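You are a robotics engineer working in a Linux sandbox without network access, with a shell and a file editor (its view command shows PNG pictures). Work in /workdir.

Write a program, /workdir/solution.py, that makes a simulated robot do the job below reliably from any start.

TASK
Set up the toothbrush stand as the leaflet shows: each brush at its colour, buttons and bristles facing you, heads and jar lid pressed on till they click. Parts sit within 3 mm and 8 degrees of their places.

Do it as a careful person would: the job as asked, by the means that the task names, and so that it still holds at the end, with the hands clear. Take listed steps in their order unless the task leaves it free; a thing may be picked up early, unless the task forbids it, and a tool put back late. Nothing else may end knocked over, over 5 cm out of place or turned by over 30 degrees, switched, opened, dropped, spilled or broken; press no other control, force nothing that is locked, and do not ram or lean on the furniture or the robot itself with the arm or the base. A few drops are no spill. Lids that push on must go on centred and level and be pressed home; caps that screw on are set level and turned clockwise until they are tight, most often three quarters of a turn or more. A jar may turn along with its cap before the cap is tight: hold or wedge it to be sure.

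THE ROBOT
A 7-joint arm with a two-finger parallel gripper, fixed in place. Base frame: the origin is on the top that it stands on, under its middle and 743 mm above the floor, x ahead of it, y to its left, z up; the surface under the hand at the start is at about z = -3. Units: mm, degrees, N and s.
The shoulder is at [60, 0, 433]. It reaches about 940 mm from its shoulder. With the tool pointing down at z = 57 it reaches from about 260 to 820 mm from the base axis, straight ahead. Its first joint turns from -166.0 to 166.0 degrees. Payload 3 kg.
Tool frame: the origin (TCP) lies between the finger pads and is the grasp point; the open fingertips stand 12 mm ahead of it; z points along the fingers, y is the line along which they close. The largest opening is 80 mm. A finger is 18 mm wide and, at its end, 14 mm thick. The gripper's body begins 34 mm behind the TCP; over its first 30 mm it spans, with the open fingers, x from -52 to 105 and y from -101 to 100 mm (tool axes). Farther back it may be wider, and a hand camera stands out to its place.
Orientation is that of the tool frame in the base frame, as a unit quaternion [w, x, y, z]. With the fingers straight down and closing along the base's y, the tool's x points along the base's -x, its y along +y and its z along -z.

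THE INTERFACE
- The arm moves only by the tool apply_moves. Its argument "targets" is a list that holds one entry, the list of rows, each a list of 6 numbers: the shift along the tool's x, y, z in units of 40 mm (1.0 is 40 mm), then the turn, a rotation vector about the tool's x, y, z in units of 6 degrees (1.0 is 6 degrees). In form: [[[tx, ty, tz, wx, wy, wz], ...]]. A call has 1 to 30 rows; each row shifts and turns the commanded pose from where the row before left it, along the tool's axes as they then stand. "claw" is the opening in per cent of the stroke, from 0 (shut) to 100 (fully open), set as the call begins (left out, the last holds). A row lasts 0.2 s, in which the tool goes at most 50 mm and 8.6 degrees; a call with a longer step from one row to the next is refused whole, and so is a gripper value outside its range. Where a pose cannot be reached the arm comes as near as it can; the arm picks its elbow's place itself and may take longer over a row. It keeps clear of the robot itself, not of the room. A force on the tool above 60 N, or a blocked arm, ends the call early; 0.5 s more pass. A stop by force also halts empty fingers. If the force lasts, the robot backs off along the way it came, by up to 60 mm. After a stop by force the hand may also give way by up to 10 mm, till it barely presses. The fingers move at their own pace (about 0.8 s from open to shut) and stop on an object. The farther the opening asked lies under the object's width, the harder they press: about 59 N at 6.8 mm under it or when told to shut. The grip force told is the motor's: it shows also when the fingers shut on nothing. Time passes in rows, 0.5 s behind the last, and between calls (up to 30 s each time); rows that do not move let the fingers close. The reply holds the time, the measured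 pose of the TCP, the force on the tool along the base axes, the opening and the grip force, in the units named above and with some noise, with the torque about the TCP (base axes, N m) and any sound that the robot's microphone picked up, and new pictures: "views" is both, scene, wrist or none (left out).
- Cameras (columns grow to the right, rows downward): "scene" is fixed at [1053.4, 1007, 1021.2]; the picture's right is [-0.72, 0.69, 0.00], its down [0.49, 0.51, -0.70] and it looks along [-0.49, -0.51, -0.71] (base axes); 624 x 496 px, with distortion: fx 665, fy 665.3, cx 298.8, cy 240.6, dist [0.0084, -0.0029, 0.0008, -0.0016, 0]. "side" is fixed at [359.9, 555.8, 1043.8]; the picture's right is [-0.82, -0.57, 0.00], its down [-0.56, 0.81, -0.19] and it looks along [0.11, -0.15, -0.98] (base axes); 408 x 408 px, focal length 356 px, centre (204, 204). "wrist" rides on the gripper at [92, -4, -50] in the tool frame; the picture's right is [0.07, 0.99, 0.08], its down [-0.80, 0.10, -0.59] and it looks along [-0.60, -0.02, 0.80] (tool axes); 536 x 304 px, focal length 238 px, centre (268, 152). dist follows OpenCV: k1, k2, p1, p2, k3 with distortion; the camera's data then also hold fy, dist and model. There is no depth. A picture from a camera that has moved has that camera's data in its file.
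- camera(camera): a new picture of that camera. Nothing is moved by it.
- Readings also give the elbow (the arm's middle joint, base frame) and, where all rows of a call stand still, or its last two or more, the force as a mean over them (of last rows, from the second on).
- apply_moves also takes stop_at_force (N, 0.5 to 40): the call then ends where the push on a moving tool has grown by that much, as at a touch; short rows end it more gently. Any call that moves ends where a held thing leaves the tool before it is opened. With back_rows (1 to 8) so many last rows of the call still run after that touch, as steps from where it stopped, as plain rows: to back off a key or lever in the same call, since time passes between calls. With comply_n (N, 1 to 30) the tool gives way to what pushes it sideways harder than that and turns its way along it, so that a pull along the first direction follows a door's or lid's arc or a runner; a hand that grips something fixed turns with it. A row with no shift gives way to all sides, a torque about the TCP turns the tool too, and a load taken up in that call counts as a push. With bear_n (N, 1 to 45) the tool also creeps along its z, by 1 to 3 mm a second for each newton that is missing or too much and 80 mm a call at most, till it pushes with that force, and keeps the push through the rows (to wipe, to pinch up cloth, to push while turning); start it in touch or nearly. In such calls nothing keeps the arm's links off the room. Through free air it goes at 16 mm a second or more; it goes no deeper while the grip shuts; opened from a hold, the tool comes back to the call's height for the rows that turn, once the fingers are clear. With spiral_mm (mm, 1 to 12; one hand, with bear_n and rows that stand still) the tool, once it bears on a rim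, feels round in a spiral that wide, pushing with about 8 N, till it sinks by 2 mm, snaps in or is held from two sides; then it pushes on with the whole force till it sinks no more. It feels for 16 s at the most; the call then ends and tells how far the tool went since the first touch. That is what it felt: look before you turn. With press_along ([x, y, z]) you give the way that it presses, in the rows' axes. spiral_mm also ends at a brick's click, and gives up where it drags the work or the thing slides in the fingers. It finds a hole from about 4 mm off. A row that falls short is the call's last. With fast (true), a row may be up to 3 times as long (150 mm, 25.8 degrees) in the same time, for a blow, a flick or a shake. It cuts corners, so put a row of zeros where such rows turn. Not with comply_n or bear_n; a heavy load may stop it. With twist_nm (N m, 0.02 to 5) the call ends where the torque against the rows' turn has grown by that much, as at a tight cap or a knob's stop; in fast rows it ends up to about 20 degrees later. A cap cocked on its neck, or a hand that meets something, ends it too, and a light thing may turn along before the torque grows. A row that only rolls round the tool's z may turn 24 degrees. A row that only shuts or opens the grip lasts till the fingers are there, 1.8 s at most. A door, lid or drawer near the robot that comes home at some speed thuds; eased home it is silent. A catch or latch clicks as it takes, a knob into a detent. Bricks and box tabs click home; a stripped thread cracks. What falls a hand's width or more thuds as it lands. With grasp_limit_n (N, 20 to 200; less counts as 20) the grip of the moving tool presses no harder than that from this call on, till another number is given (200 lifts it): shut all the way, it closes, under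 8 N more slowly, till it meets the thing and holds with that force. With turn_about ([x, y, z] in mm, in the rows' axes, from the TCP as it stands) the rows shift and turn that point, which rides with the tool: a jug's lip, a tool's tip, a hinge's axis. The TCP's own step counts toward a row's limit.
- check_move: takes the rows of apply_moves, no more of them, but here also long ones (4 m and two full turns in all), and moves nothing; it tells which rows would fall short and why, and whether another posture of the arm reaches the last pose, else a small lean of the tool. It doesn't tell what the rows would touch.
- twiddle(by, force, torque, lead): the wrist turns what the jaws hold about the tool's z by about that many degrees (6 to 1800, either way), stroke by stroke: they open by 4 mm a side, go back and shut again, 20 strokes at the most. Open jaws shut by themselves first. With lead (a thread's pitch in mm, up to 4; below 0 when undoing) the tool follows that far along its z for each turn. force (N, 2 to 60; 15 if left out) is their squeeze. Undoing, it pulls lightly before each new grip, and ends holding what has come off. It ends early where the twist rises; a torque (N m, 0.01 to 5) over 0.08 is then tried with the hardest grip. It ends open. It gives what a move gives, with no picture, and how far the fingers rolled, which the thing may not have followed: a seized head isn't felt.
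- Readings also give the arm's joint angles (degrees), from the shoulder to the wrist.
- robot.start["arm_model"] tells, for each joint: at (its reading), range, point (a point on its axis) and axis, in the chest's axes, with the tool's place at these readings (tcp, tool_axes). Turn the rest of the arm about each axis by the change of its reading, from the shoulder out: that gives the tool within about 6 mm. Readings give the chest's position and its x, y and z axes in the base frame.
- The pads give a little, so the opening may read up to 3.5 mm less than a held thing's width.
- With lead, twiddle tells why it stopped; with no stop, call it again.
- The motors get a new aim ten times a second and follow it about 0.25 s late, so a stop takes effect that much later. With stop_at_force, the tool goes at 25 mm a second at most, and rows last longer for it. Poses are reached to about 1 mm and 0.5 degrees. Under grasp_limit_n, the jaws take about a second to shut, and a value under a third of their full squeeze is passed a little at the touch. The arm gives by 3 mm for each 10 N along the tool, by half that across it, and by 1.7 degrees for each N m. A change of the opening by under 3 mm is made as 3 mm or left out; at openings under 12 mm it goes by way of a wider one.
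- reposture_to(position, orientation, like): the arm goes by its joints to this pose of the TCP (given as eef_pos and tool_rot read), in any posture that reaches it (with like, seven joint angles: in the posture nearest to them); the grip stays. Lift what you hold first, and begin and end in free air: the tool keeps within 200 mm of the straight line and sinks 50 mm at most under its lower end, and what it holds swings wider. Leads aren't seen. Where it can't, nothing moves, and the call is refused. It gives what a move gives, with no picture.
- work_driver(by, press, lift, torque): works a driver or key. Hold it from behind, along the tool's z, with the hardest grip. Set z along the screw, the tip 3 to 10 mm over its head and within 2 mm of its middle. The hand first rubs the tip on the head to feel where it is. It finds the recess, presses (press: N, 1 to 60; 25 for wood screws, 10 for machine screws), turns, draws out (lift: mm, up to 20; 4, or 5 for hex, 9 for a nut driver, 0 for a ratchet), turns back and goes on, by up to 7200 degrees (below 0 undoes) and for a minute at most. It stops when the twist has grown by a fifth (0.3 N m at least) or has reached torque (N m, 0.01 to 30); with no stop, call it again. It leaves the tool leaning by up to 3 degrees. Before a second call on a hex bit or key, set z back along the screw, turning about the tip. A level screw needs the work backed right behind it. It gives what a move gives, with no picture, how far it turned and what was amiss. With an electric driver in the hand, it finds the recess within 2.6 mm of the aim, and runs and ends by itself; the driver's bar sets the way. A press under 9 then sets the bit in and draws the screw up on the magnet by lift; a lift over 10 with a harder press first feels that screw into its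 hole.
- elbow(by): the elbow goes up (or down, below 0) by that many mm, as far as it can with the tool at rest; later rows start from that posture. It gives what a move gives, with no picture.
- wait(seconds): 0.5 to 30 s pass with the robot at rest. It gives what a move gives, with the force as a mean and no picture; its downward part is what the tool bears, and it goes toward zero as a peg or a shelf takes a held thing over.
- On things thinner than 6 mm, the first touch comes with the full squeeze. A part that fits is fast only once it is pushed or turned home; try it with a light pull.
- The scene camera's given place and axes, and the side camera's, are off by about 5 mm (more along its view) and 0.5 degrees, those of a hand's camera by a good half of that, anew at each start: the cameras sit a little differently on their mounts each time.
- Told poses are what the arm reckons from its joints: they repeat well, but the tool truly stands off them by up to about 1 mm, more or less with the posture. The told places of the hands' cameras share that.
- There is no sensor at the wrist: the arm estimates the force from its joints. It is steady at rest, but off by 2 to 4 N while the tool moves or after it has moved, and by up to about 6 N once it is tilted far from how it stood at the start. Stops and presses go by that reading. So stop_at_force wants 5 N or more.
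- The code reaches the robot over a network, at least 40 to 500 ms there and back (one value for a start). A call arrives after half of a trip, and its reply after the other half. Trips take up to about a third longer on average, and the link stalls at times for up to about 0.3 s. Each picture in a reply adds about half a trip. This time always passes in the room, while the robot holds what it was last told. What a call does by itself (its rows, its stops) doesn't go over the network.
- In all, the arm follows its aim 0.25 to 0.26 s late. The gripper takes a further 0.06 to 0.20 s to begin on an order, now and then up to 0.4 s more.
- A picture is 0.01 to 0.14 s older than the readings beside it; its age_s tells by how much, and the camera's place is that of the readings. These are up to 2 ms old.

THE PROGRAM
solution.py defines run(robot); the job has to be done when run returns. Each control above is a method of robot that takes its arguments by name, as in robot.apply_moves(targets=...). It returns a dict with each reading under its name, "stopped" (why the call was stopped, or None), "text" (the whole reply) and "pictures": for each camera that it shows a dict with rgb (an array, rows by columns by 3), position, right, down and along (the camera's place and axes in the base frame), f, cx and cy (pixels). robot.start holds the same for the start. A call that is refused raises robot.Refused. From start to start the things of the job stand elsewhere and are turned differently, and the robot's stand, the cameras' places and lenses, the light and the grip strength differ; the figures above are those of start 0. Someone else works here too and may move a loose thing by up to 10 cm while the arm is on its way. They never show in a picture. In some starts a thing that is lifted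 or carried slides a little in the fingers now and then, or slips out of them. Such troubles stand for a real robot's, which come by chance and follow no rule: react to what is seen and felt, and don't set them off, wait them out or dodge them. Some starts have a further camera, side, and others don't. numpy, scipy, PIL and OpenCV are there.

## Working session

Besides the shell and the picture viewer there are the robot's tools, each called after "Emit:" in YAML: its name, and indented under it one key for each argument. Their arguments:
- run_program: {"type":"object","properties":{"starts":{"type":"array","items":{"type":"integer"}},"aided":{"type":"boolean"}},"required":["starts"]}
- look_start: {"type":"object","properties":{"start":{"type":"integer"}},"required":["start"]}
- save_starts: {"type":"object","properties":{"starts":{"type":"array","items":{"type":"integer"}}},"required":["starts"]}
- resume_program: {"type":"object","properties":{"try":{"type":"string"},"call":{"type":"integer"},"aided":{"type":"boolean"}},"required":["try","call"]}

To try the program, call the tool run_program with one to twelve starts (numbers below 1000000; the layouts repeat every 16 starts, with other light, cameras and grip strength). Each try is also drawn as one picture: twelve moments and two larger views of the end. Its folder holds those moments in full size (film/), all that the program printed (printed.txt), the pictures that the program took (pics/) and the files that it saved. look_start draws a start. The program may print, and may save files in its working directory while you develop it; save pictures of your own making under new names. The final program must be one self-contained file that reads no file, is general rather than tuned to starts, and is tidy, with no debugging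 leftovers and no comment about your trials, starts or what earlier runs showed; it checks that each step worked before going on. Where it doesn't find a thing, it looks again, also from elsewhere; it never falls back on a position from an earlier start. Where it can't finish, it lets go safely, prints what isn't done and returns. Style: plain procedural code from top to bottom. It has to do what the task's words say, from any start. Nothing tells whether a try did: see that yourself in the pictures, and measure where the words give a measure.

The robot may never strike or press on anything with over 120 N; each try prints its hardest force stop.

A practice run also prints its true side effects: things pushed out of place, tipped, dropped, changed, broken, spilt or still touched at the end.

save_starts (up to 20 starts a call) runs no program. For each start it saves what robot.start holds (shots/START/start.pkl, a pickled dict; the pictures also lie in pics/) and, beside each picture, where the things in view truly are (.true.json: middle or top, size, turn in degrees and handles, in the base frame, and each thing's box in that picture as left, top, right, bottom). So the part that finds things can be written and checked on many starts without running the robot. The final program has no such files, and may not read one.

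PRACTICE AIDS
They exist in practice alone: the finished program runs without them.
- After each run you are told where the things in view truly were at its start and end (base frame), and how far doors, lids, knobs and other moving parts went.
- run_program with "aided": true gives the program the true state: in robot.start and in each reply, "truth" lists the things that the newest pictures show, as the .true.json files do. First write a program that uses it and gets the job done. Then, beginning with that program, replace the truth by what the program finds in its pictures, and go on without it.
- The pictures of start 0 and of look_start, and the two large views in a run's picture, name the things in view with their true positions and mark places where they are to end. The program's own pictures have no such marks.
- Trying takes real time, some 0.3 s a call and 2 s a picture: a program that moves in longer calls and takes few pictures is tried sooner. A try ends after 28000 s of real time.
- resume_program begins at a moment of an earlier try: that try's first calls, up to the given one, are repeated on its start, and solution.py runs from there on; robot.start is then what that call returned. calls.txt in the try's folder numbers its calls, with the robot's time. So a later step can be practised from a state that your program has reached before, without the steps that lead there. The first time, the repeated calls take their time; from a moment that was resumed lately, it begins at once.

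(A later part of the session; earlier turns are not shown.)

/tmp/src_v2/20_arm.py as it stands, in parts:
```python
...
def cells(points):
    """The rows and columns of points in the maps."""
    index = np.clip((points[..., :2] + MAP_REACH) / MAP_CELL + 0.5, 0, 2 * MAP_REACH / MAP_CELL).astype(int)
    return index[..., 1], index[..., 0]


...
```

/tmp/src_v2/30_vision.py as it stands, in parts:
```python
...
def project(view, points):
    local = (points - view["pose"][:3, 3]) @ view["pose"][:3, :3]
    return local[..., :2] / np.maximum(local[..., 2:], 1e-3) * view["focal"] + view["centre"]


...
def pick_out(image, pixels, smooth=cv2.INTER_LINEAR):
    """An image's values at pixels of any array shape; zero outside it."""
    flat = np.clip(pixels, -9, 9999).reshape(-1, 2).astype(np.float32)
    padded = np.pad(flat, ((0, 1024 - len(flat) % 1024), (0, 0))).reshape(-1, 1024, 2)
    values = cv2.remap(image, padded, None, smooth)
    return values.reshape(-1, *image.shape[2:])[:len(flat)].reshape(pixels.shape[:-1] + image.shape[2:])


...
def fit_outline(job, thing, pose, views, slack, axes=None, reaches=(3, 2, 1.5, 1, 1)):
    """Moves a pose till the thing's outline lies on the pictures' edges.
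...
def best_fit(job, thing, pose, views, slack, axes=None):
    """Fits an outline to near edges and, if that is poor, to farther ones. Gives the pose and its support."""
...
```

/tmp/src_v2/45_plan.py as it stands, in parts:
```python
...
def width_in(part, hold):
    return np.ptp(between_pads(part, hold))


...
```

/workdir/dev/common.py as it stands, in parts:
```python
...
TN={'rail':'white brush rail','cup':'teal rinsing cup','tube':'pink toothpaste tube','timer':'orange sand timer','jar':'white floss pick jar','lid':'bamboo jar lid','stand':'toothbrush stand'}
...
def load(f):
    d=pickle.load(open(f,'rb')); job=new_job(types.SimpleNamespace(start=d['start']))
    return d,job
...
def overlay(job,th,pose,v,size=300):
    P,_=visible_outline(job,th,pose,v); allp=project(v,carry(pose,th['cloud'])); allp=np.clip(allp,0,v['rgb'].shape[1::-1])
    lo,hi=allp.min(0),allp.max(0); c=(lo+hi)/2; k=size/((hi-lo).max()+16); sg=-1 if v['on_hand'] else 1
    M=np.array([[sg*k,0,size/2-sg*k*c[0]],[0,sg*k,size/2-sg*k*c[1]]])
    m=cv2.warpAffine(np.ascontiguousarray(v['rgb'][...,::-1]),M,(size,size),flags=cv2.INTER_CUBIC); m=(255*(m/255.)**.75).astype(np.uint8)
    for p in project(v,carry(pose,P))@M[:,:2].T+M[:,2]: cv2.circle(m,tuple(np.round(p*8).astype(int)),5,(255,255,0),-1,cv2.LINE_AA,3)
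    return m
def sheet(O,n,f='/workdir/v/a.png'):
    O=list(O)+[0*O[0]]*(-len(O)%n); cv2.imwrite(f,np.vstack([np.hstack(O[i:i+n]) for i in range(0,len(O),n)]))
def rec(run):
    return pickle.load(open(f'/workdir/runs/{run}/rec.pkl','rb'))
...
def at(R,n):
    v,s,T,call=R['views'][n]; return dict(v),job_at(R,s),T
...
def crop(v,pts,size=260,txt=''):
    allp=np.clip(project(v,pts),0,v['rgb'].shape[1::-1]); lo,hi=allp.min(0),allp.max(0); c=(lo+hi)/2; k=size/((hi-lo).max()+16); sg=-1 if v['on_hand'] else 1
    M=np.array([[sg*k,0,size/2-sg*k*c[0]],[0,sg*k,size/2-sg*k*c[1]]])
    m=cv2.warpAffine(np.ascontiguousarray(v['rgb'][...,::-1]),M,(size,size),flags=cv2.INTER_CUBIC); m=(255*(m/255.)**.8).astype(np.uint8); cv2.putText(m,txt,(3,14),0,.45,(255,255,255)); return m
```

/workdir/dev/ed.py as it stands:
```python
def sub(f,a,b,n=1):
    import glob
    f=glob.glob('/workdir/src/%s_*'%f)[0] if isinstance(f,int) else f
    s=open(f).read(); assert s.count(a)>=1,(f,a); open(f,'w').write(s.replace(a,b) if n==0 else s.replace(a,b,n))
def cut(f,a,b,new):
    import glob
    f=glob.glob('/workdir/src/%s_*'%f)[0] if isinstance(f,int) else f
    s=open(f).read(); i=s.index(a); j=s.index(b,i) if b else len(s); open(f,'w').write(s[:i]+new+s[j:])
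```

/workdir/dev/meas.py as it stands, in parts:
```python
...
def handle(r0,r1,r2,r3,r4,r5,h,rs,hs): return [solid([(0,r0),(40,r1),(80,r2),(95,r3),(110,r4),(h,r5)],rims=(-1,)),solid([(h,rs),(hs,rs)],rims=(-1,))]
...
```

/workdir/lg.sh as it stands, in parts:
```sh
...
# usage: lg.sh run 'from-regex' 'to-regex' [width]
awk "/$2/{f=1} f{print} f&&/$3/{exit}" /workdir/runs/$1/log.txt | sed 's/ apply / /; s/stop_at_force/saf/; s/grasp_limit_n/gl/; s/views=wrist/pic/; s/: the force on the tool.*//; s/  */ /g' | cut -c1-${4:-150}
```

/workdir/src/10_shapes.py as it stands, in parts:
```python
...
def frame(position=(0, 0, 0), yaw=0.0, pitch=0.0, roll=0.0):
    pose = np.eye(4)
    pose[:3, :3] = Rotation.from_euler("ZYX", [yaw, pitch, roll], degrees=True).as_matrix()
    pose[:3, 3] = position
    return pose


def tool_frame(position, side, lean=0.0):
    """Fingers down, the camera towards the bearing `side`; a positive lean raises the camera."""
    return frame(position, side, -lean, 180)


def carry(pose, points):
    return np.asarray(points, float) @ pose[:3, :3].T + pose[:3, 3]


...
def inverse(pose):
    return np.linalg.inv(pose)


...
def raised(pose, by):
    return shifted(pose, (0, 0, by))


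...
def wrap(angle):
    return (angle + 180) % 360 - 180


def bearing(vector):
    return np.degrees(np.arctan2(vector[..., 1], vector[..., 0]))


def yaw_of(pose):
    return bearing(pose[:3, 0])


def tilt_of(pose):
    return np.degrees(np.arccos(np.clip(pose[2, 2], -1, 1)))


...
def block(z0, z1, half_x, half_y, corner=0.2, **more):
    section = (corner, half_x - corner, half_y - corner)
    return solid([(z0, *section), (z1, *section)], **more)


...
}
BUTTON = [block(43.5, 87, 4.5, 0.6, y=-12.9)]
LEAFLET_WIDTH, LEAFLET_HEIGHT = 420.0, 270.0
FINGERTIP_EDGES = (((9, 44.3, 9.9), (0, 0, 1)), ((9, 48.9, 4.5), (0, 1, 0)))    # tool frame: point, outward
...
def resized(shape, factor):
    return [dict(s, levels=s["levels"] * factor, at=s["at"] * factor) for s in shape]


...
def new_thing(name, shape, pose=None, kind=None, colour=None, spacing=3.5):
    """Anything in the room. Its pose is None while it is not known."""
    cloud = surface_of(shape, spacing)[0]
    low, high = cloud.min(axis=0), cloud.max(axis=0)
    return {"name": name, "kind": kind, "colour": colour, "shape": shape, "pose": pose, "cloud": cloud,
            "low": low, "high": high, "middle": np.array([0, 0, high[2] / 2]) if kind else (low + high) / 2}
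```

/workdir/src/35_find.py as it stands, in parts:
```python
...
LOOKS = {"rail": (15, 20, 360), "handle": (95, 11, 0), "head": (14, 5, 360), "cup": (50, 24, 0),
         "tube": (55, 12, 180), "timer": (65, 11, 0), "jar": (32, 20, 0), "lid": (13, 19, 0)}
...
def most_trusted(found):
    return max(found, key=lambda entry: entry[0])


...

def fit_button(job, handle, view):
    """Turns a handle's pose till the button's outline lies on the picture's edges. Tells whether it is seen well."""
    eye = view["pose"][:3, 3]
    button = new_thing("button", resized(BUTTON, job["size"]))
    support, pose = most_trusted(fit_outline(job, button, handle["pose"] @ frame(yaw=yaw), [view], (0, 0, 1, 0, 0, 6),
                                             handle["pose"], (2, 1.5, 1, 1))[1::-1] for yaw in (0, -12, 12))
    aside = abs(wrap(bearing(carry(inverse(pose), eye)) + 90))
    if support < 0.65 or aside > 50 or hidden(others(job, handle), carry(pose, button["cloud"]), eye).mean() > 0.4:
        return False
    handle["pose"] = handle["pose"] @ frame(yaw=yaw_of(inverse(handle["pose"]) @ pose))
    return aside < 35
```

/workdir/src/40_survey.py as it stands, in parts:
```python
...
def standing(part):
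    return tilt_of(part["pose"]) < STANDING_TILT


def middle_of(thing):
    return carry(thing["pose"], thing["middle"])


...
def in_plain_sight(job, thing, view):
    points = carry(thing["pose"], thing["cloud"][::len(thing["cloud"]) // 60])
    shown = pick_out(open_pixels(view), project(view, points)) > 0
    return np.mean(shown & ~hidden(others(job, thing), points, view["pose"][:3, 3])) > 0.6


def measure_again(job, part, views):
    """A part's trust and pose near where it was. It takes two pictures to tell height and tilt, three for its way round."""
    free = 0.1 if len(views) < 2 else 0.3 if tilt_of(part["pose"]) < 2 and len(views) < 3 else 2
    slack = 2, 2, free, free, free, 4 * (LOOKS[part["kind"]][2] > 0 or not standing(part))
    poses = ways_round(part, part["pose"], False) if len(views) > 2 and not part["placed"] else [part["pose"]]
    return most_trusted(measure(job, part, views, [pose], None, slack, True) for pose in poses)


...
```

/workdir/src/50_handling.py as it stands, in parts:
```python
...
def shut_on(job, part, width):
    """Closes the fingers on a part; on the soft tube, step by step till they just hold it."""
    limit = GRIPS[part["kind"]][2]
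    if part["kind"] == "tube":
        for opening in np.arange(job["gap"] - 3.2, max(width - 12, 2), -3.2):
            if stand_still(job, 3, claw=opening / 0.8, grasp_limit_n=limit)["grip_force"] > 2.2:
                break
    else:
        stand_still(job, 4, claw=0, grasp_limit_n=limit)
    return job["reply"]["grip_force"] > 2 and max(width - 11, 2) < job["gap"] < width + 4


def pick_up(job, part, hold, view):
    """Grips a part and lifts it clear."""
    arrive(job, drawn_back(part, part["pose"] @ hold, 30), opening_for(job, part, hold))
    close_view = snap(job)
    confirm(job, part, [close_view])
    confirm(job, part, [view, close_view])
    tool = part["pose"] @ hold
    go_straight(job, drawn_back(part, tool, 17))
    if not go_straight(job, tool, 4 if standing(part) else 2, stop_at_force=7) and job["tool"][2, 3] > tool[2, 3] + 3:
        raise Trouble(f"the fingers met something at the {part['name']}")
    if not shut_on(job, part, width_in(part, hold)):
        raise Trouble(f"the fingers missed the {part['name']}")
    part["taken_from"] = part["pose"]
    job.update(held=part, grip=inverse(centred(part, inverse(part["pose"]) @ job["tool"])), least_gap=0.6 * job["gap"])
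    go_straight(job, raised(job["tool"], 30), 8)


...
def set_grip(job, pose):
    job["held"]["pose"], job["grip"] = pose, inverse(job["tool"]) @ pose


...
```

```bash
cd /workdir && cat runs/015_start13/printed.txt | cut -c1-200; grep -n -B13 "fingers missed" runs/015_start13/log.txt | sed 's/ apply / /; s/stop_at_force/saf/; s/grasp_limit_n/gl/; s/views=wrist/pic/; s/: the force on the tool.*//; s/  */ /g' | grep -E "pick_up|saf|claw=0|fit blue head \(v[0-9]+ v|missed" | cut -c1-190
```

```text
Setback: the yellow handle is turned by 4 degrees
Setback: the green handle is turned by 7 degrees
DROP blue head [674. 279.  97.]
Setback: the blue head slipped out of the fingers
Setback: the fingers missed the blue head
Setback: the fingers missed the blue head
Setback: the fingers missed the blue head
Setback: the fingers missed the blue head
Setback: there is no room to grip the blue head
Setback: the fingers missed the blue head
Setback: there is no room to grip the blue head
Setback: there is no room to grip the blue head
Not fitted: blue head, cup, tube, timer, jar, lid
WORST xy,z,yaw,tilt [430.9 142.1  91.   85. ] rail [0.8 1.8 0.  0. ] blue head [115.9 142.1  91.   85. ] cup [430.9   6.2   0.    0. ] tube [330.4   6.2  64.    0. ] timer [400.5   6.2   0.    0. ] ja
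calls 390 pics 100 cpu 110
613- 265 pick_up blue head P[-4.6 12.6 67.5 y-73.4 t97.5] v66 P[563.5 335.6 0.4 y-170.4 t85.5]
618- 268 fit blue head (v66 v67) P[564.1 335.8 0.4 y-170.0 t85.5] -> P[563.5 335.2 -1.2 y-170.6 t84.6] 0.97 TRUE[557 372 -11 y-170 t85]
620- 270 . n5 saf=7 p[557.5 401.2 19. ] F[ 0.4 0. -0.1] gap14.4 g0 
621- 271 . n4 claw=0 gl=200 p[557.5 401.1 19. ] F[ 0.6 0.6 -0.6] gap0.0 g30 
622: 271 !! Trouble('the fingers missed the blue head')
653- 284 pick_up blue head P[-4.5 12.6 67.5 y-73.8 t97.5] v71 P[564.2 334.1 -0.7 y-168.8 t84.7]
658- 287 fit blue head (v71 v72) P[563.6 334.0 -0.7 y-168.9 t84.7] -> P[563.6 334.3 -0.8 y-169.0 t84.3] 0.88 TRUE[556 370 -11 y-168 t85]
660- 289 . n5 saf=7 p[555.5 400. 18.8] F[-0.5 1.6 2.5] gap14.4 g0 
661- 290 . n4 claw=0 gl=200 p[554.8 399.5 19.3] F[-0.3 0. 1.3] gap0.0 g30 
662: 290 !! Trouble('the fingers missed the blue head')
692- 302 pick_up blue head P[2.8 13.1 67.5 y-103.8 t97.5] v76 P[563.9 332.7 -0.8 y-161.6 t84.5]
697- 305 fit blue head (v76 v77) P[563.2 334.1 -0.8 y-161.6 t84.5] -> P[563.3 333.9 -0.8 y-161.5 t84.6] 0.83 TRUE[555 369 -11 y-166 t85]
699- 307 . n8 saf=7 p[555.4 399.8 17.2] F[ 0.5 1.1 -0.4] gap16.6 g0 
700- 308 . n4 claw=0 gl=200 p[555.4 399.8 17.4] F[ 0.4 1.1 -0.5] gap0.0 g34 
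701: 308 !! Trouble('the fingers missed the blue head')
732- 321 pick_up blue head P[2.8 13.1 67.5 y-103.8 t97.5] v81 P[563.5 332.1 -1.0 y-158.5 t84.0]
737- 324 fit blue head (v81 v82) P[562.6 332.4 -1.0 y-159.2 t84.0] -> P[562.9 332.8 -0.8 y-159.0 t84.0] 0.86 TRUE[553 367 -11 y-164 t85]
739- 326 . n8 saf=7 p[552.3 398.8 17.2] F[-1.5 1.7 0.3] gap17.0 g1 
740- 327 . n4 claw=0 gl=200 p[552.3 398.1 17.7] F[-0.3 2.3 0.1] gap0.0 g34 
741: 327 !! Trouble('the fingers missed the blue head')
805- 355 pick_up blue head P[2.8 13.1 67.5 y-104.2 t97.5] v90 P[559.5 330.0 -0.6 y-159.9 t83.8]
810- 358 fit blue head (v90 v91) P[558.8 331.0 -0.6 y-160.9 t83.8] -> P[558.9 330.2 -1.1 y-160.8 t84.1] 0.86 TRUE[550 366 -11 y-165 t85]
812- 360 . n8 saf=7 p[550. 396.2 17.2] F[0.6 2.4 0.7] gap16.4 g0 
813- 361 . n4 claw=0 gl=200 p[550.5 396.3 17.6] F[1.2 2.2 2.5] gap0.0 g33 
814: 361 !! Trouble('the fingers missed the blue head')
```

```bash
cd /workdir && cat > /tmp/a.py <<'E'
exec(open('/workdir/dev/common.py').read())
R=rec('015_start13'); O=[]
for n in (63,65,66,67):
    v,job,T=at(R,n); v2,job,T=at(R,68); p=job['things']['blue head']
    O+=[crop(v,carry(p['pose'],p['cloud']*2-(0,0,37)),380)]
print(job['table'],job['size'],T[TN['blue head']],T[TN['stand']]); pts=carry(p['pose'],p['cloud']); print(pts[:,2].min(),np.unique(job['floor'][cells(pts)]),p['pose'])
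for n in (63,65,66,67):
    v,_,T=at(R,n); O.append(overlay(job,p,p['pose'],v,380))
sheet(O,4)
E
python /tmp/a.py
```

```text
-6.807018529411577 0.9956428528939785 {'name': 'blue toothbrush head', 'centre': [556.0, 370.0, 0.0], 'size': [13.0, 17.0, 73.0], 'yaw': -168.0, 'tilt': 85, 'foot_top_z': [-11.0, 12.0]} {'name': 'toothbrush stand', 'centre': [491.0, 290.0, 13.0], 'size': [270.0, 141.0, 39.0], 'yaw': 103.0, 'tilt': 0, 'foot_top_z': [-7.0, 32.0]}
-7.142603962462278 [-6.81] [[ -0.99  -0.    -0.16 563.51]
 [ -0.16  -0.1    0.98 335.22]
 [ -0.02   1.     0.09  -1.18]
 [  0.     0.     0.     1.  ]]
```

View /workdir/v/a.png

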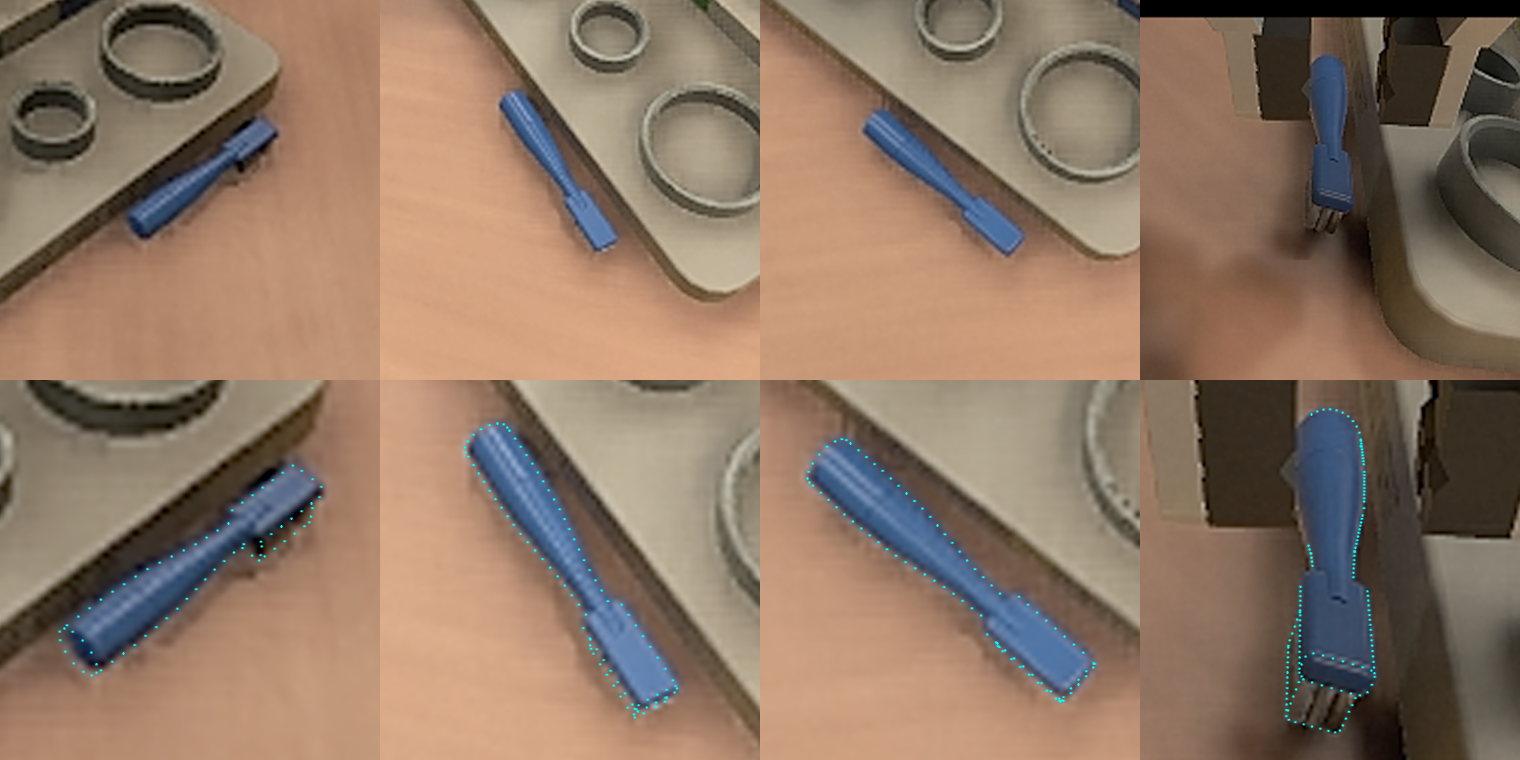

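```bash
cd /workdir && F='s/ apply / /; s/stop_at_force/saf/; s/grasp_limit_n/gl/; s/views=wrist/pic/; s/: the force on the tool.*//; s/  */ /g'; grep -n -B32 "green handle is turned" runs/015_start13/log.txt | sed "$F" | grep -v "fit .* head\|fit red\|fit blue\|fit yellow" | cut -c1-170; echo; grep -n "red handle" runs/015_start5/log.txt | sed "$F" | grep -E "button|check_fit|put_in|pick_up|fit red" | tail -12 | cut -c1-170; echo; grep -n -B4 "Refused" runs/015_start14/log.txt | sed "$F" | cut -c1-200 | head -8; grep -n "^ *[0-9]* plan blue head\|/plan\|aside_move" runs/015_start2/log.txt | sed "$F" | tail -9 | cut -c1-220
```

```text
252- 102 . n13 saf=7 p[791.2 161.5 109. ] F[ 0.3 -1.2 -0.5] gap44.4 g0 
253- 103 . n4 claw=0 gl=200 p[791.2 161.4 109.1] F[ 0.5 -1.4 -0.3] gap21.6 g43 
254- 104 . n5 p[791.3 161.8 138.6] F[ 0. -0.7 -3.6] gap21.6 g43 
255- 104 /pick_up -> None P[790.7 162.5 32.2 y-27.8 t0.4] TRUE[790 162 33 y-20 t1]
256- 104 put_in green handle 0.00 P[790.7 162.5 32.2 y-27.8 t0.4]
257- 105 . n30 p[554.5 269.4 152.3] F[ 1.8 -1.7 -2.9] gap21.6 g43 
258- 106 . n6 p[445.2 309. 156. ] F[ 0. 1.7 -0.2] gap21.6 g43 
259- 107 . n1 pic p[445.3 309. 155.9] F[-0.1 1.5 -0.2] gap21.6 g43 q[ 84 30 -40 135 42 27 56] =v32
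260- 107 measure_grip v32
261- 107 fit green handle (v32) P[446.1 308.4 49.5 y103.0 t0.2] -> P[446.3 307.2 49.6 y103.0 t0.6] 0.97 TRUE[445 309 49 y111 t0]
262- 107 /measure_grip -> None
263- 107 fit rail (v32) P[455.2 281.5 11.1 y102.8 t0.7] -> P[456.6 281.2 11.0 y102.8 t0.7] 0.98 TRUE[456 282 11 y103 t0]
264- 107 lower P[447.4 308.7 11.1 y102.8 t0.0] 15.03
265- 108 . n2 p[446.5 309.1 155.6] F[-1. 1.6 -1.3] gap21.6 g43 
266- 109 . n8 saf=6 p[447. 309.6 136.2] F[ 1.3 1.8 -1.1] gap21.4 g43 
267- 110 . n2 saf=6 p[446.7 309.7 135. ] F[ 1.4 1.6 -0.2] gap21.4 g43 
268- 111 . n2 saf=6 p[447.7 309.8 135.8] F[ 1. 0.8 -0.9] gap21.4 g43 
269- 112 . n19 saf=6 p[447.3 310.3 117.2] F[ 0. -0.3 1.3] gap21.4 g43 stopped in row 15
270- 112 /lower -> -0.21
271- 113 . n3 claw=56.07 p[447.3 310.3 117.2] F[ 0.4 -0.4 1.2] gap44.4 g0 
272- 114 . n7 p[447.3 310.2 177.5] F[ 0.5 -0.2 -1.2] gap44.4 g0 
273- 114 /put_in -> None P[447.4 308.7 11.1 y102.8 t0.0] TRUE[447 311 11 y110 t0]
274- 114 check_fit green handle P[447.4 308.7 11.1 y102.8 t0.0]
275- 114 size_up green handle P[447.4 308.7 11.1 y102.8 t0.0]
276- 115 . elbow n0 by=100 p[447.5 310. 177.4] F[-0.6 1.2 -0.8] gap44.4 g0 
277- 116 . n30 claw=100.00 p[488.9 308.8 231.8] F[-0.6 -0.1 1. ] gap80.0 g0 
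278- 117 . n1 claw=100.00 p[489.9 309.7 234.1] F[-1. 0.8 0. ] gap80.0 g0 
279- 118 . n1 pic p[489.8 309.5 234.2] F[-1. 0.9 -0.1] gap80.0 g0 q[ 13 21 22 121 -3 52 -156] =v33
281- 118 fit green handle (v33) P[447.4 308.7 11.1 y102.8 t0.0] -> P[447.4 311.2 11.1 y102.8 t0.0] 0.95 TRUE[447 311 11 y110 t0]
282- 118 fit_button green handle v33 P[447.4 311.2 11.1 y102.8 t0.0] -> True P[447.4 311.2 11.1 y110.2 t0.0] TRUE[447 311 11 y110 t0]
283- 118 /size_up -> (v33 True) P[447.4 311.2 11.1 y110.2 t0.0] TRUE[447 311 11 y110 t0]
284: 118 !! Trouble('the green handle is turned by 7 degrees')

216: 98 fit red handle (v28) P[644.8 93.2 2.6 y-77.2 t0.0] -> P[645.1 92.4 2.6 y-77.2 t0.0] 0.84 TRUE[645 94 3 y-78 t0]
321: 147 fit red handle (v39) P[643.9 93.6 2.9 y-77.2 t0.9] -> P[644.5 94.4 2.9 y-77.2 t0.8] 0.82 TRUE[645 94 3 y-78 t0]
325: 147 fit_button red handle v39 P[644.5 94.4 2.9 y-77.2 t0.8] -> True P[644.5 94.4 2.9 y-76.6 t0.8] TRUE[645 94 3 y-78 t0]
328: 147 pick_up red handle T[0.0 0.0 106.9 s180.0 l0.0] v39 P[644.5 94.4 2.9 y-76.6 t0.8]
331: 149 fit red handle (v40) P[644.5 94.4 2.9 y-76.6 t0.8] -> P[644.7 94.6 2.9 y-76.6 t0.8] 0.92 TRUE[645 94 3 y-78 t0]
332: 149 fit red handle (v39 v40) P[644.7 94.6 2.9 y-76.6 t0.8] -> P[645.1 93.6 2.7 y-76.6 t0.3] 0.92 TRUE[645 94 3 y-78 t0]
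338: 153 put_in red handle 0.00 P[643.6 93.0 33.4 y-76.6 t0.3]
343: 156 fit red handle (v41) P[422.7 247.4 50.7 y152.2 t0.2] -> P[422.8 250.0 50.7 y152.2 t1.1] 0.85 TRUE[423 249 50 y148 t2]
356: 163 check_fit red handle P[420.9 247.2 10.6 y152.5 t0.0]
361: 166 fit red handle (v42) P[420.9 247.2 10.6 y152.5 t0.0] -> P[422.3 247.6 10.6 y152.5 t0.0] 1.00 TRUE[422 248 10 y149 t0]
363: 166 fit_button red handle v42 P[422.3 247.6 10.6 y152.5 t0.0] -> True P[422.3 247.6 10.6 y154.3 t0.0] TRUE[422 248 10 y149 t0]
497: 222 fit red handle (v54) P[422.3 247.6 10.6 y154.3 t0.0] -> P[422.0 247.6 10.6 y154.3 t0.0] 0.93 TRUE[422 248 10 y149 t0]

83- 37 . n5 p[247.7 350.9 51.1] F[-0.6 -0.1 -2. ] gap46.4 g46 
84- 37 /pick_up -> None P[268.2 404.4 34.1 y69.2 t0.4] TRUE[268 405 34 y69 t0]
85- 37 put_in rail 0.00 P[268.2 404.4 34.1 y69.2 t0.4]
86- 38 . n8 p[405.7 307.5 74.8] F[-0.8 -0.1 -2. ] gap46.4 g46 
87: 38 !! Refused('row 1 steps farther than a row can; nothing moved')
828: 372 plan blue head P[718.9 -33.7 12.2 y28.5 t91.2]
829: 372 aside_move blue head () P[718.9 -33.7 12.2 y28.5 t91.2] -> (0.48 P[-12.3 -6.7 62.9 y11.4 t97.5] P[696.0 0.0 5.9 y60.0 t0.0]) P[718.9 -33.7 12.2 y28.5 t91.2] TRUE[698 -2 4 y-139 t91]
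830: 372 /plan -> (blue head P[-12.3 -6.7 62.9 y11.4 t97.5] P[696.0 0.0 5.9 y60.0 t0.0] False) P[718.9 -33.7 12.2 y28.5 t91.2] TRUE[698 -2 4 y-139 t91]
878: 398 plan blue head P[701.6 -3.4 10.2 y79.5 t83.6]
879: 398 aside_move blue head () P[701.6 -3.4 10.2 y79.5 t83.6] -> (0.80 T[-0.8 9.2 65.0 s-85.2 l67.5] P[720.0 -24.0 5.9 y0.0 t0.0]) P[701.6 -3.4 10.2 y79.5 t83.6] TRUE[738 -9 1 y77 t85]
880: 398 /plan -> (blue head T[-0.8 9.2 65.0 s-85.2 l67.5] P[720.0 -24.0 5.9 y0.0 t0.0] False) P[701.6 -3.4 10.2 y79.5 t83.6] TRUE[738 -9 1 y77 t85]
906: 410 plan blue head P[702.2 -0.1 10.6 y76.5 t84.3]
907: 410 aside_move blue head () P[702.2 -0.1 10.6 y76.5 t84.3] -> (0.75 P[-0.8 9.9 62.5 y-85.4 t97.5] P[720.0 -24.0 5.9 y150.0 t0.0]) P[702.2 -0.1 10.6 y76.5 t84.3] TRUE[738 -9 1 y77 t85]
908: 410 /plan -> (blue head P[-0.8 9.9 62.5 y-85.4 t97.5] P[720.0 -24.0 5.9 y150.0 t0.0] False) P[702.2 -0.1 10.6 y76.5 t84.3] TRUE[738 -9 1 y77 t85]
```

```bash
cd /workdir && cat > dev/t_button.py <<'E'
exec(open('/workdir/dev/common.py').read())
import re
def cases(runs):
  for f in sorted(sum((glob.glob(f'/workdir/runs/{r}*/log.txt') for r in runs),[])):
    R=None
    for l in open(f):
        m=re.match(r' *\d+ +fit_button (\w+ handle) v(\d+) P\[(\S+) (\S+) (\S+) y(\S+) t(\S+)\] -> True P\[\S+ \S+ \S+ y(\S+) .*TRUE\[(\S+) (\S+) (\S+) y(\S+) t(\S+)\]',l)
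        if m and float(m[13])<5: yield f.split('/')[-2],m[1],int(m[2]),np.array(list(map(float,m.groups()[2:])))
if __name__=='__main__':
    E=[];O=[];last=None
    for run,name,n,a in cases(sys.argv[1:]):
        e=wrap(a[5]-a[9]); E.append(e)
        if abs(e)>3:
            if last!=run: R=rec(run); last=run
            v,job,T=at(R,n); p=job['things'][name]; pose=frame(a[:3],a[5]); eye=carry(inverse(pose),v['pose'][:3,3])
            print(run,name,n,'err %.1f aside %.0f slant %.0f tilt %.1f/%.0f'%(e,wrap(bearing(eye)+90),np.degrees(np.arctan2(np.hypot(*eye[:2]),eye[2]-65)),a[4],a[10]),a[:3]-a[6:9])
            if len(O)<8: O.append(crop(v,carry(pose,p['cloud']),380,'%s %d'%(run,n)))
    print(len(E),np.mean(E),np.std(E)); sheet(O,4)
E
python dev/t_button.py 014 015
```

```text
015_start13 green handle 30 err -7.8 aside 30 slant 37 tilt 0.0/0 [ 0.6  0.3 -0.6]
015_start5 red handle 42 err 5.3 aside -7 slant 37 tilt 0.0/0 [ 0.3 -0.4  0.6]
71 -0.1267605633802817 1.4364429606809412
```

View /workdir/v/a.png

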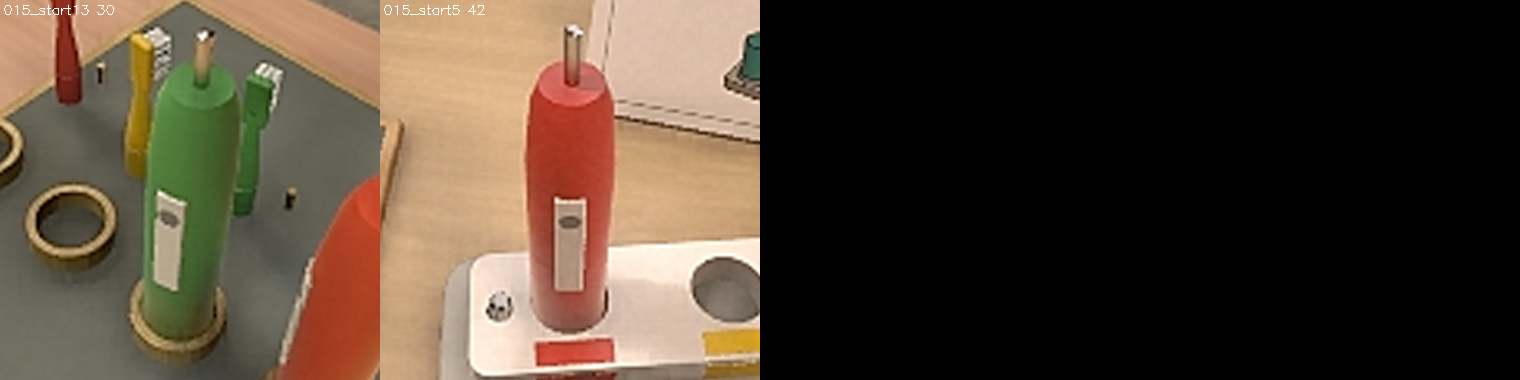

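```bash
cd /workdir && cat > /tmp/a.py <<'E'
__name__='x'; exec(open('/workdir/dev/t_button.py').read())
C=[];last=None
for run,name,n,a in cases(['014','015']):
    if last!=run: R=rec(run); last=run
    v,job,T=at(R,n); p=job['things'][name]; p['pose']=frame(a[:3],a[3]); p['pose']=measure_again(job,p,[v])[1]; job.pop('robot'); [job.pop(k,0) for k in ('floor','inland')]
    C.append((run,n,job,p,v,a[9]))
pickle.dump(C,open('/tmp/buttons.pkl','wb'))
E
python /tmp/a.py; cat > /tmp/b.py <<'E'
exec(open('/workdir/dev/common.py').read())
C=pickle.load(open('/tmp/buttons.pkl','rb')); E=[]
def centre(job,handle,view,pose):
    turns=np.arange(-14,14.1,.25)
    pts=np.array([[(x,-13.5,z) for z in range(46,86,2)] for x in (-5.2,-3.8,3.8,5.2)])*job['size']
    g=np.array([pick_out(view['rgb'].min(axis=2).astype(np.float32),project(view,carry(pose@frame(yaw=t),pts)),cv2.INTER_CUBIC).mean(axis=1)@(-1,1,1,-1) for t in turns])
    return yaw_of(pose)+turns[g.argmax()]
for run,n,job,p,v,ty in C:
    button = new_thing("button", resized(BUTTON, job["size"]))
    F=[fit_outline(job, button, p["pose"] @ frame(yaw=yaw), [v], (0, 0, 1, 0, 0, 6),p["pose"], (2, 1.5, 1, 1))[1::-1] for yaw in (0, -12, 12)]
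    s,pose=most_trusted(F); e=[wrap(yaw_of(pose)-ty),wrap(centre(job,p,v,pose)-ty)]; E.append(e)
    if np.abs(e).max()>2.3: print(run,n,np.round(e,1),[(round(s,2),round(wrap(yaw_of(q)-ty),1)) for s,q in F])
print(np.mean(E,0),np.std(E,0))
E
python /tmp/b.py
```

```text
015_start13 30 [-7.9  1.9] [(np.float32(0.87), np.float64(0.4)), (np.float32(0.91), np.float64(-7.9)), (np.float32(0.62), np.float64(9.9))]
015_start2 18 [-2.8 -3. ] [(np.float32(0.89), np.float64(-2.8)), (np.float32(0.33), np.float64(-17.7)), (np.float32(0.89), np.float64(-2.5))]
015_start2 26 [-2.5 -2. ] [(np.float32(0.87), np.float64(-2.5)), (np.float32(0.65), np.float64(-3.4)), (np.float32(0.38), np.float64(22.6))]
015_start2 27 [3.5 1.8] [(np.float32(0.88), np.float64(3.5)), (np.float32(0.13), np.float64(-9.4)), (np.float32(0.87), np.float64(3.9))]
015_start5 39 [-7.5 -0.3] [(np.float32(0.96), np.float64(0.1)), (np.float32(0.96), np.float64(-7.5)), (np.float32(0.93), np.float64(6.4))]
015_start5 42 [ 5.3 -0.2] [(np.float32(0.96), np.float64(5.3)), (np.float32(0.96), np.float64(-5.5)), (np.float32(0.91), np.float64(5.5))]
015_start5 44 [1.3 2.5] [(np.float32(0.99), np.float64(1.3)), (np.float32(0.92), np.float64(-6.2)), (np.float32(0.79), np.float64(6.6))]
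015_start5 47 [-6.7 -0.9] [(np.float32(0.97), np.float64(-0.9)), (np.float32(0.98), np.float64(-6.7)), (np.float32(0.85), np.float64(6.6))]
[-0.27 -0.04] [1.88 1.06]
```

```bash
cd /workdir && cp -r src /tmp/src_v3 && cat > /tmp/e.py <<'E'
exec(open('/workdir/dev/ed.py').read())
cut(35,'def fit_button',None,'''def fit_button(job, handle, view):
    """Turns a handle's pose till its pale button's sides are where the picture shows them. Tells whether it is seen well."""
    lines = np.array([[(x, -13.5, z) for z in range(46, 86, 2)] for x in (-3.8, 3.8, -5.2, 5.2)]) * job["size"]
    poses = [handle["pose"] @ frame(yaw=yaw) for yaw in np.arange(-20, 20.1, 0.25)]
    pixels = np.array([project(view, carry(pose, lines)) for pose in poses])
    paleness = pick_out(np.float32(view["rgb"].min(axis=2)), pixels, cv2.INTER_CUBIC)
    inside, outside = paleness[:, :2], paleness[:, 2:]
    best = (inside - outside).sum(axis=(1, 2)).argmax()
    both_sides = (inside[best] > 1.1 * outside[best] + 4).all(axis=0)
    aside = abs(wrap(bearing(carry(inverse(poses[best]), view["pose"][:3, 3])) + 90))
    if both_sides.mean() < 0.55 or aside > 50 or best in (0, len(poses) - 1):
        return False
    handle["pose"] = poses[best]
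    return aside < 35
''')
sub(10,'BUTTON = [block(43.5, 87, 4.5, 0.6, y=-12.9)]\n','')
E
python /tmp/e.py; cat > /tmp/b.py <<'E'
exec(open('/workdir/dev/common.py').read())
C=pickle.load(open('/tmp/buttons.pkl','rb')); E=[]
for run,n,job,p,v,ty in C:
    base=p['pose']@frame(yaw=ty-yaw_of(p['pose']))
    for d in (0,12,-17,23,-23,30,-30,45,-45,60,-60):
        p['pose']=base@frame(yaw=d); ok=fit_button(job,p,v); e=wrap(yaw_of(p['pose'])-ty)
        if abs(d)<20: E.append(e)
        if (ok and abs(e)>3.5) or (d==0 and not ok): print(run,n,d,ok,round(e,1))
print(np.mean(E),np.std(E))
# false positives on views of the back
k=0;fp=0
for run in ('015_start13','015_start5','015_start2','015_start7'):
    R=rec(run)
    for n in range(15,50):
        v,job,T=at(R,n)
        for p in job['parts']:
            if p['kind']=='handle' and p['pose'] is not None and standing(p) and p is not job['held'] and in_plain_sight(job,p,v) and np.linalg.norm(middle_of(p)-v['pose'][:3,3])<300:
                ty=T[TN[p['name']]]['yaw']; f=bearing(v['pose'][:3,3]-p['pose'][:3,3])+90
                if abs(wrap(f-ty))>40:
                    p['pose']=frame(p['pose'][:3,3],f); k+=1
                    if fit_button(job,p,v): fp+=1; print('FP',run,n,p['name'])
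print(k,fp)
E
python /tmp/b.py
```

```text
015_start11 26 30 True 29.2
015_start11 26 45 True 29.2
-0.063380268667601 1.078534492043114
135 0
```

```bash
cd /workdir && cat > /tmp/a.py <<'E'
exec(open('/workdir/dev/common.py').read())
import re
C=[]
for f in sorted(glob.glob('/workdir/runs/01[45]*/log.txt')):
    run=f.split('/')[-2]; R=rec(run)
    for n in re.findall(r'measure_grip v(\d+)',open(f).read()):
        v,job,T=at(R,int(n)); job.pop('robot'); [job.pop(k,0) for k in ('floor','inland')]; C.append((run,int(n),job,v,T[TN[job['held']['name']]]))
pickle.dump(C,open('/tmp/grips.pkl','wb'))
E
python /tmp/a.py; cat > /tmp/b.py <<'E'
exec(open('/workdir/dev/common.py').read())
C=pickle.load(open('/tmp/grips.pkl','rb')); E={}
def new(job, view):
    part = job["held"]
    axes = tool_frame(job["tool"][:3, 3], bearing(job["tool"][:3, 1]) + 90)
    upset = tilt_of(part["taken_from"]) > 3
    slack = np.array([1, 0.5, 1, 0.5, 3 if upset or part["kind"] == "rail" else 0.5, 2 * (LOOKS[part["kind"]][2] > 0)])
    level, sliding = slack * (1, 1, 0.05 + upset, 1, 1, 1), slack * (0.05, 1, 1, 1, 0.1 + upset, 1)
    fits = []
    for slide in range(0, 32, 2):
        start = raised(part["pose"], -slide)
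        if not slide or width_in(part, inverse(start) @ job["tool"]) > job["gap"] - 1:
            pose, support, _ = fit_outline(job, part, start, [view], sliding if slide else level, axes, (3, 2, 1, 1))
            fits.append((support + 0.07 * (slide == 0), pose))
    slid = most_trusted(fits)[1]
    start = slid if part["pose"][2, 3] - slid[2, 3] > 1.5 else part["pose"]
    pose, support = best_fit(job, part, start, [view], level, axes)
    if support > 0.55:
        set_grip(job, pose)
for run,n,job,v,t in C:
    p=job['held']; p0=p['pose']; e=[]
    for fn in (lambda *a:0,measure_grip,new):
        set_grip(job,p0); fn(job,v); c=carry(p['pose'],(p['low']+p['high'])/2); d=c-t['centre']; ax=tool_frame((0,0,0),bearing(job['tool'][:3,1])+90)
        e.append(d@ax[:3,:3])
    e=np.array(e); E.setdefault(p['kind'],[]).append(e)
    if np.abs(e[:,2]).max()>2.2 or np.abs(e[1:,:2]).max()>2.2: print(run,n,p['name'],*e.round(1),'tilt',t.get('tilt'),round(tilt_of(p['pose']),1))
for k,e in E.items(): e=np.array(e); print(k,len(e),*np.sqrt(np.mean(np.minimum(e**2,9),0)).round(2))
E
python /tmp/b.py
```

```text
014_start15 58 tube [ 1.  -0.6  0.6] [ 0.9 -0.   4.2] [ 1.  -0.1  0.6] tilt 1 0.4
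014_start6 73 timer [0.9 0.4 2.3] [0.8 0.2 2.3] [0.8 0.2 2.3] tilt 0 0.3
014_start6 98 lid [4.2 0.8 0.5] [3.7 0.7 0.7] [3.7 0.7 0.7] tilt 90 88.9
014_start6 104 lid [ 6.  -0.1 -2.2] [ 3.9 -0.  -0.6] [ 5.4 -0.2 -1.8] tilt 91 89.8
014_start6 110 lid [-3.9  0.   0.2] [-3.9 -0.3 -0.2] [-3.9 -0.3 -0.2] tilt 89 91.2
014_start6 116 lid [ 4.1 -0.7 -1. ] [ 3.2 -0.1  1.5] [ 4.9 -0.6 -1.1] tilt 88 92.9
015_start2 54 blue head [-0.6 -0.6  1.4] [-3.5 -1.   4.1] [-1.5 -0.9  1.4] tilt 1 1.1
015_start2 72 red head [-0.8 -0.1  1.3] [-2.4 -0.6  3.1] [-1.2 -0.8  1.3] tilt 2 1.1
015_start2 73 red head [-2.  -1.1  2.9] [-2.1 -1.1  2.9] [-2.1 -1.1  2.9] tilt 0 0.4
015_start2 87 blue head [0.9 1.3 0.2] [-0.4  1.9  8.8] [-0.9  1.6  5. ] tilt 1 3.4
015_start5 74 tube [-0.8  0.6  0.3] [-2.8  0.7  0.3] [-2.8  0.7  0.3] tilt 0 0.4
rail 10 [0.75 0.48 0.77] [0.85 0.59 0.9 ] [0.85 0.61 0.91]
handle 35 [0.6  0.66 0.8 ] [0.72 0.51 0.83] [0.72 0.51 0.82]
head 35 [0.73 0.63 1.09] [0.98 0.63 1.38] [0.81 0.61 1.22]
cup 6 [0.7  0.38 0.7 ] [0.73 0.51 0.62] [0.74 0.53 0.64]
tube 6 [0.69 0.75 0.71] [1.26 0.79 1.39] [1.27 0.79 0.71]
jar 8 [0.89 0.42 0.71] [1.2  0.51 0.71] [1.22 0.52 0.71]
timer 6 [0.63 0.59 1.17] [0.77 0.46 1.17] [0.76 0.46 1.17]
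lid 8 [2.15 0.55 1.24] [2.16 0.51 1.06] [2.18 0.54 1.18]
```

```bash
cd /workdir && F='s/ apply / /; s/stop_at_force/saf/; s/grasp_limit_n/gl/; s/views=wrist/pic/; s/: the force on the tool.*//; s/  */ /g'; sed -n '652,950p' runs/015_start2/log.txt | sed "$F" | grep -E "aside_move|/pick_up|put_down|fit blue head \(v|lower|claw=0|claw=[1-5][0-9]\.|!!|saf=6.*stopped|search blue" | cut -c1-200 | sed 's/ P\[[^]]*\] TRUE/ TRUE/'
```

```text
 298 . n27 claw=42.31 p[631.4 -29.8 109.9] F[ 0.7 -0.7 1.2] gap34.3 g0 
 302 . n4 claw=0 gl=200 p[631.5 -29.6 63.7] F[-1. -0.1 2.1] gap13.3 g62 
 303 /pick_up -> None TRUE[630 -31 36 y113 t2]
 305 lower P[476.8 149.4 135.6 y122.7 t0.0] 17.12
 310 . n21 saf=6 p[481.7 150.5 212. ] F[ 0.4 -1.2 1.7] gap13.3 g62 stopped in row 7
 310 /lower -> 16.20
 311 lower P[480.8 149.4 135.6 y122.7 t0.0] 17.12
 315 . n20 saf=6 p[485. 150.7 211.9] F[-1.9 -0.4 1. ] gap13.3 g62 stopped in row 7
 315 /lower -> 16.10
 317 lower P[476.8 149.3 135.6 y122.7 t0.0] 17.12
 320 . n21 saf=6 p[481.5 150.7 207.4] F[-1. -0.2 2.3] gap13.3 g62 stopped in row 10
 320 /lower -> 11.60
 327 . n3 claw=42.08 p[480.8 150.1 193.5] F[-0.2 -0.1 1.7] gap33.2 g0 
 332 fit blue head (v75) P[533.0 240.8 32.5 y-100.4 t95.6] -> P[533.2 240.6 32.5 y-100.9 t95.6] 0.83 TRUE[496 247 16 y-100 t95]
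 332 aside_move blue head () P[533.2 240.6 32.5 y-100.9 t95.6] -> (0.00 None None) TRUE[496 247 16 y-100 t95] 8s
 332 !! Trouble('there is no room to grip the blue head')
 346 fit blue head (v79) P[533.0 240.9 32.7 y-100.3 t95.6] -> P[533.4 241.4 32.7 y-99.4 t95.6] 0.78 TRUE[496 247 16 y-100 t95]
 346 aside_move blue head () P[533.4 241.4 32.7 y-99.4 t95.6] -> (0.00 P[-3.8 11.9 47.8 y-74.2 t67.5] P[714.6 -32.1 17.0 y-150.0 t90.0]) TRUE[496 247 16 y-100 t95] 7s
 347 . n30 claw=18.99 p[473.2 237.5 242.5] F[-0.6 0.4 1.4] gap14.7 g0 
 348 . n19 claw=18.99 p[487.3 261.6 68. ] F[-1.3 -1.8 2.2] gap14.7 g0 
 349 fit blue head (v80) P[533.4 241.4 32.7 y-99.4 t95.6] -> P[532.9 241.6 32.7 y-99.6 t95.6] 0.57 TRUE[496 247 16 y-100 t95]
 349 fit blue head (v79 v80) P[532.9 241.6 32.7 y-99.6 t95.6] -> P[533.5 241.6 33.3 y-99.8 t95.5] 0.70 TRUE[496 247 16 y-100 t95]
 352 . n4 claw=0 gl=200 p[486.1 254.5 41.6] F[-0.9 -1.8 3.9] gap5.6 g62 
 353 /pick_up -> None TRUE[496 249 43 y-89 t99]
 353 put_down P[714.6 -32.1 17.0 y-150.0 t90.0]
 355 fit blue head (v81) P[715.4 -31.0 52.4 y-150.0 t89.9] -> P[715.2 -31.1 52.7 y-150.0 t90.2] 0.10 TRUE[698 2 36 y-138 t98]
 355 lower P[714.6 -32.1 17.0 y-150.0 t90.0] 11
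 360 . n16 saf=6 p[688.7 7.7 34.5] F[-0.4 -0.1 1.9] gap5.6 g62 stopped in row 10
 360 /lower -> 4.17
 361 . n3 claw=23.95 p[688.7 7.7 34.4] F[-0.4 0.3 1.5] gap19.6 g0 
 362 /put_down -> None
 370 search blue head 3 views (280) -> (0.15 P[714.3 -28.7 6.0 y167.8 t0.0]) TRUE[698 -2 4 y-139 t91]
 370 search blue head 3 views (280 True) -> (0.76 P[719.1 -34.4 12.2 y28.0 t91.2]) TRUE[698 -2 4 y-139 t91]
 372 fit blue head (v85) P[719.1 -34.4 12.2 y28.0 t91.2] -> P[718.9 -33.7 12.2 y28.5 t91.2] 0.75 TRUE[698 -2 4 y-139 t91]
 372 aside_move blue head () P[718.9 -33.7 12.2 y28.5 t91.2] -> (0.48 P[-12.3 -6.7 62.9 y11.4 t97.5] P[696.0 0.0 5.9 y60.0 t0.0]) TRUE[698 -2 4 y-139 t91]
 373 . n30 claw=32.11 p[685.9 19.3 64.6] F[-1.5 -0.1 0.2] gap25.9 g0 
 374 . n3 claw=32.11 p[686.7 22.3 49.6] F[-0.2 -0.5 1. ] gap25.9 g0 
 375 fit blue head (v86) P[718.9 -33.7 12.2 y28.5 t91.2] -> P[717.7 -32.9 12.2 y28.1 t91.2] 0.53 TRUE[698 -2 4 y-139 t91]
 375 fit blue head (v85 v86) P[717.7 -32.9 12.2 y28.1 t91.2] -> P[718.3 -33.6 11.9 y24.1 t91.8] 0.61 TRUE[698 -2 4 y-139 t91]
 378 . n4 claw=0 gl=200 p[686.4 21.4 23.8] F[-0.9 -0.8 1.1] gap12.6 g62 
 379 /pick_up -> None TRUE[698 -1 33 y-142 t91]
 379 put_down P[696.0 0.0 5.9 y60.0 t0.0]
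 382 fit blue head (v87) P[696.5 -2.1 33.3 y59.6 t1.2] -> P[696.4 -2.9 33.1 y59.6 t1.7] 0.58 TRUE[697 -2 42 y78 t1]
 382 lower P[696.0 0.0 5.9 y60.0 t0.0] 11
 386 /lower -> -7.69
 387 . n3 claw=41.44 p[694.7 -14.6 69.5] F[-0.4 -0.7 0.7] gap33.2 g0 
 388 /put_down -> None
 396 search blue head 3 views (280) -> (0.19 P[707.3 -1.9 6.1 y-2.1 t0.0]) TRUE[738 -9 1 y77 t85]
 396 search blue head 3 views (280 True) -> (0.75 P[702.1 -1.0 10.2 y77.4 t83.6]) TRUE[738 -9 1 y77 t85]
 398 fit blue head (v91) P[702.1 -1.0 10.2 y77.4 t83.6] -> P[701.6 -3.4 10.2 y79.5 t83.6] 0.67 TRUE[738 -9 1 y77 t85]
 398 aside_move blue head () P[701.6 -3.4 10.2 y79.5 t83.6] -> (0.80 T[-0.8 9.2 65.0 s-85.2 l67.5] P[720.0 -24.0 5.9 y0.0 t0.0]) TRUE[738 -9 1 y77 t85]
 399 . n10 claw=26.97 p[764.9 -14.2 51.4] F[-1.7 -1.4 1.7] gap22.0 g0 
 400 fit blue head (v92) P[701.6 -3.4 10.2 y79.5 t83.6] -> P[699.9 -6.2 10.2 y81.5 t83.6] 0.47 TRUE[738 -9 1 y77 t85]
 400 !! Trouble('the blue head is not where it was')
 410 fit blue head (v96) P[701.9 -0.4 10.6 y77.3 t84.3] -> P[702.2 -0.1 10.6 y76.5 t84.3] 0.79 TRUE[738 -9 1 y77 t85]
 410 aside_move blue head () P[702.2 -0.1 10.6 y76.5 t84.3] -> (0.75 P[-0.8 9.9 62.5 y-85.4 t97.5] P[720.0 -24.0 5.9 y150.0 t0.0]) TRUE[738 -9 1 y77 t85]
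 411 . n11 claw=26.95 p[762.2 -13.8 50.5] F[-0.1 -2. 1.9] gap21.3 g0 
 412 fit blue head (v97) P[702.2 -0.1 10.6 y76.5 t84.3] -> P[701.0 0.3 10.6 y76.8 t84.3] 0.67 TRUE[738 -9 1 y77 t85]
 412 fit blue head (v96 v97) P[701.0 0.3 10.6 y76.8 t84.3] -> P[702.3 0.0 11.8 y76.8 t84.2] 0.76 TRUE[738 -9 1 y77 t85]
 415 . n4 claw=0 gl=200 p[761.9 -13. 28.8] F[-0.6 -1.5 2. ] gap9.4 g62 
 416 /pick_up -> None TRUE[738 -8 32 y77 t85]
 416 put_down P[720.0 -24.0 5.9 y150.0 t0.0]
 419 fit blue head (v98) P[719.7 -24.3 41.5 y150.2 t0.3] -> P[719.5 -24.3 41.2 y150.9 t0.4] 0.86 TRUE[720 -23 41 y153 t1]
 419 lower P[720.0 -24.0 5.9 y150.0 t0.0] 11
 424 . n16 saf=6 p[715.4 -34.2 68.5] F[0. 0.8 1.5] gap9.4 g62 stopped in row 13
 424 /lower -> -0.05
 425 . n3 claw=36.91 p[715.4 -34.2 68.4] F[0.2 0.8 0.9] gap29.4 g0 
 426 /put_down -> None
```

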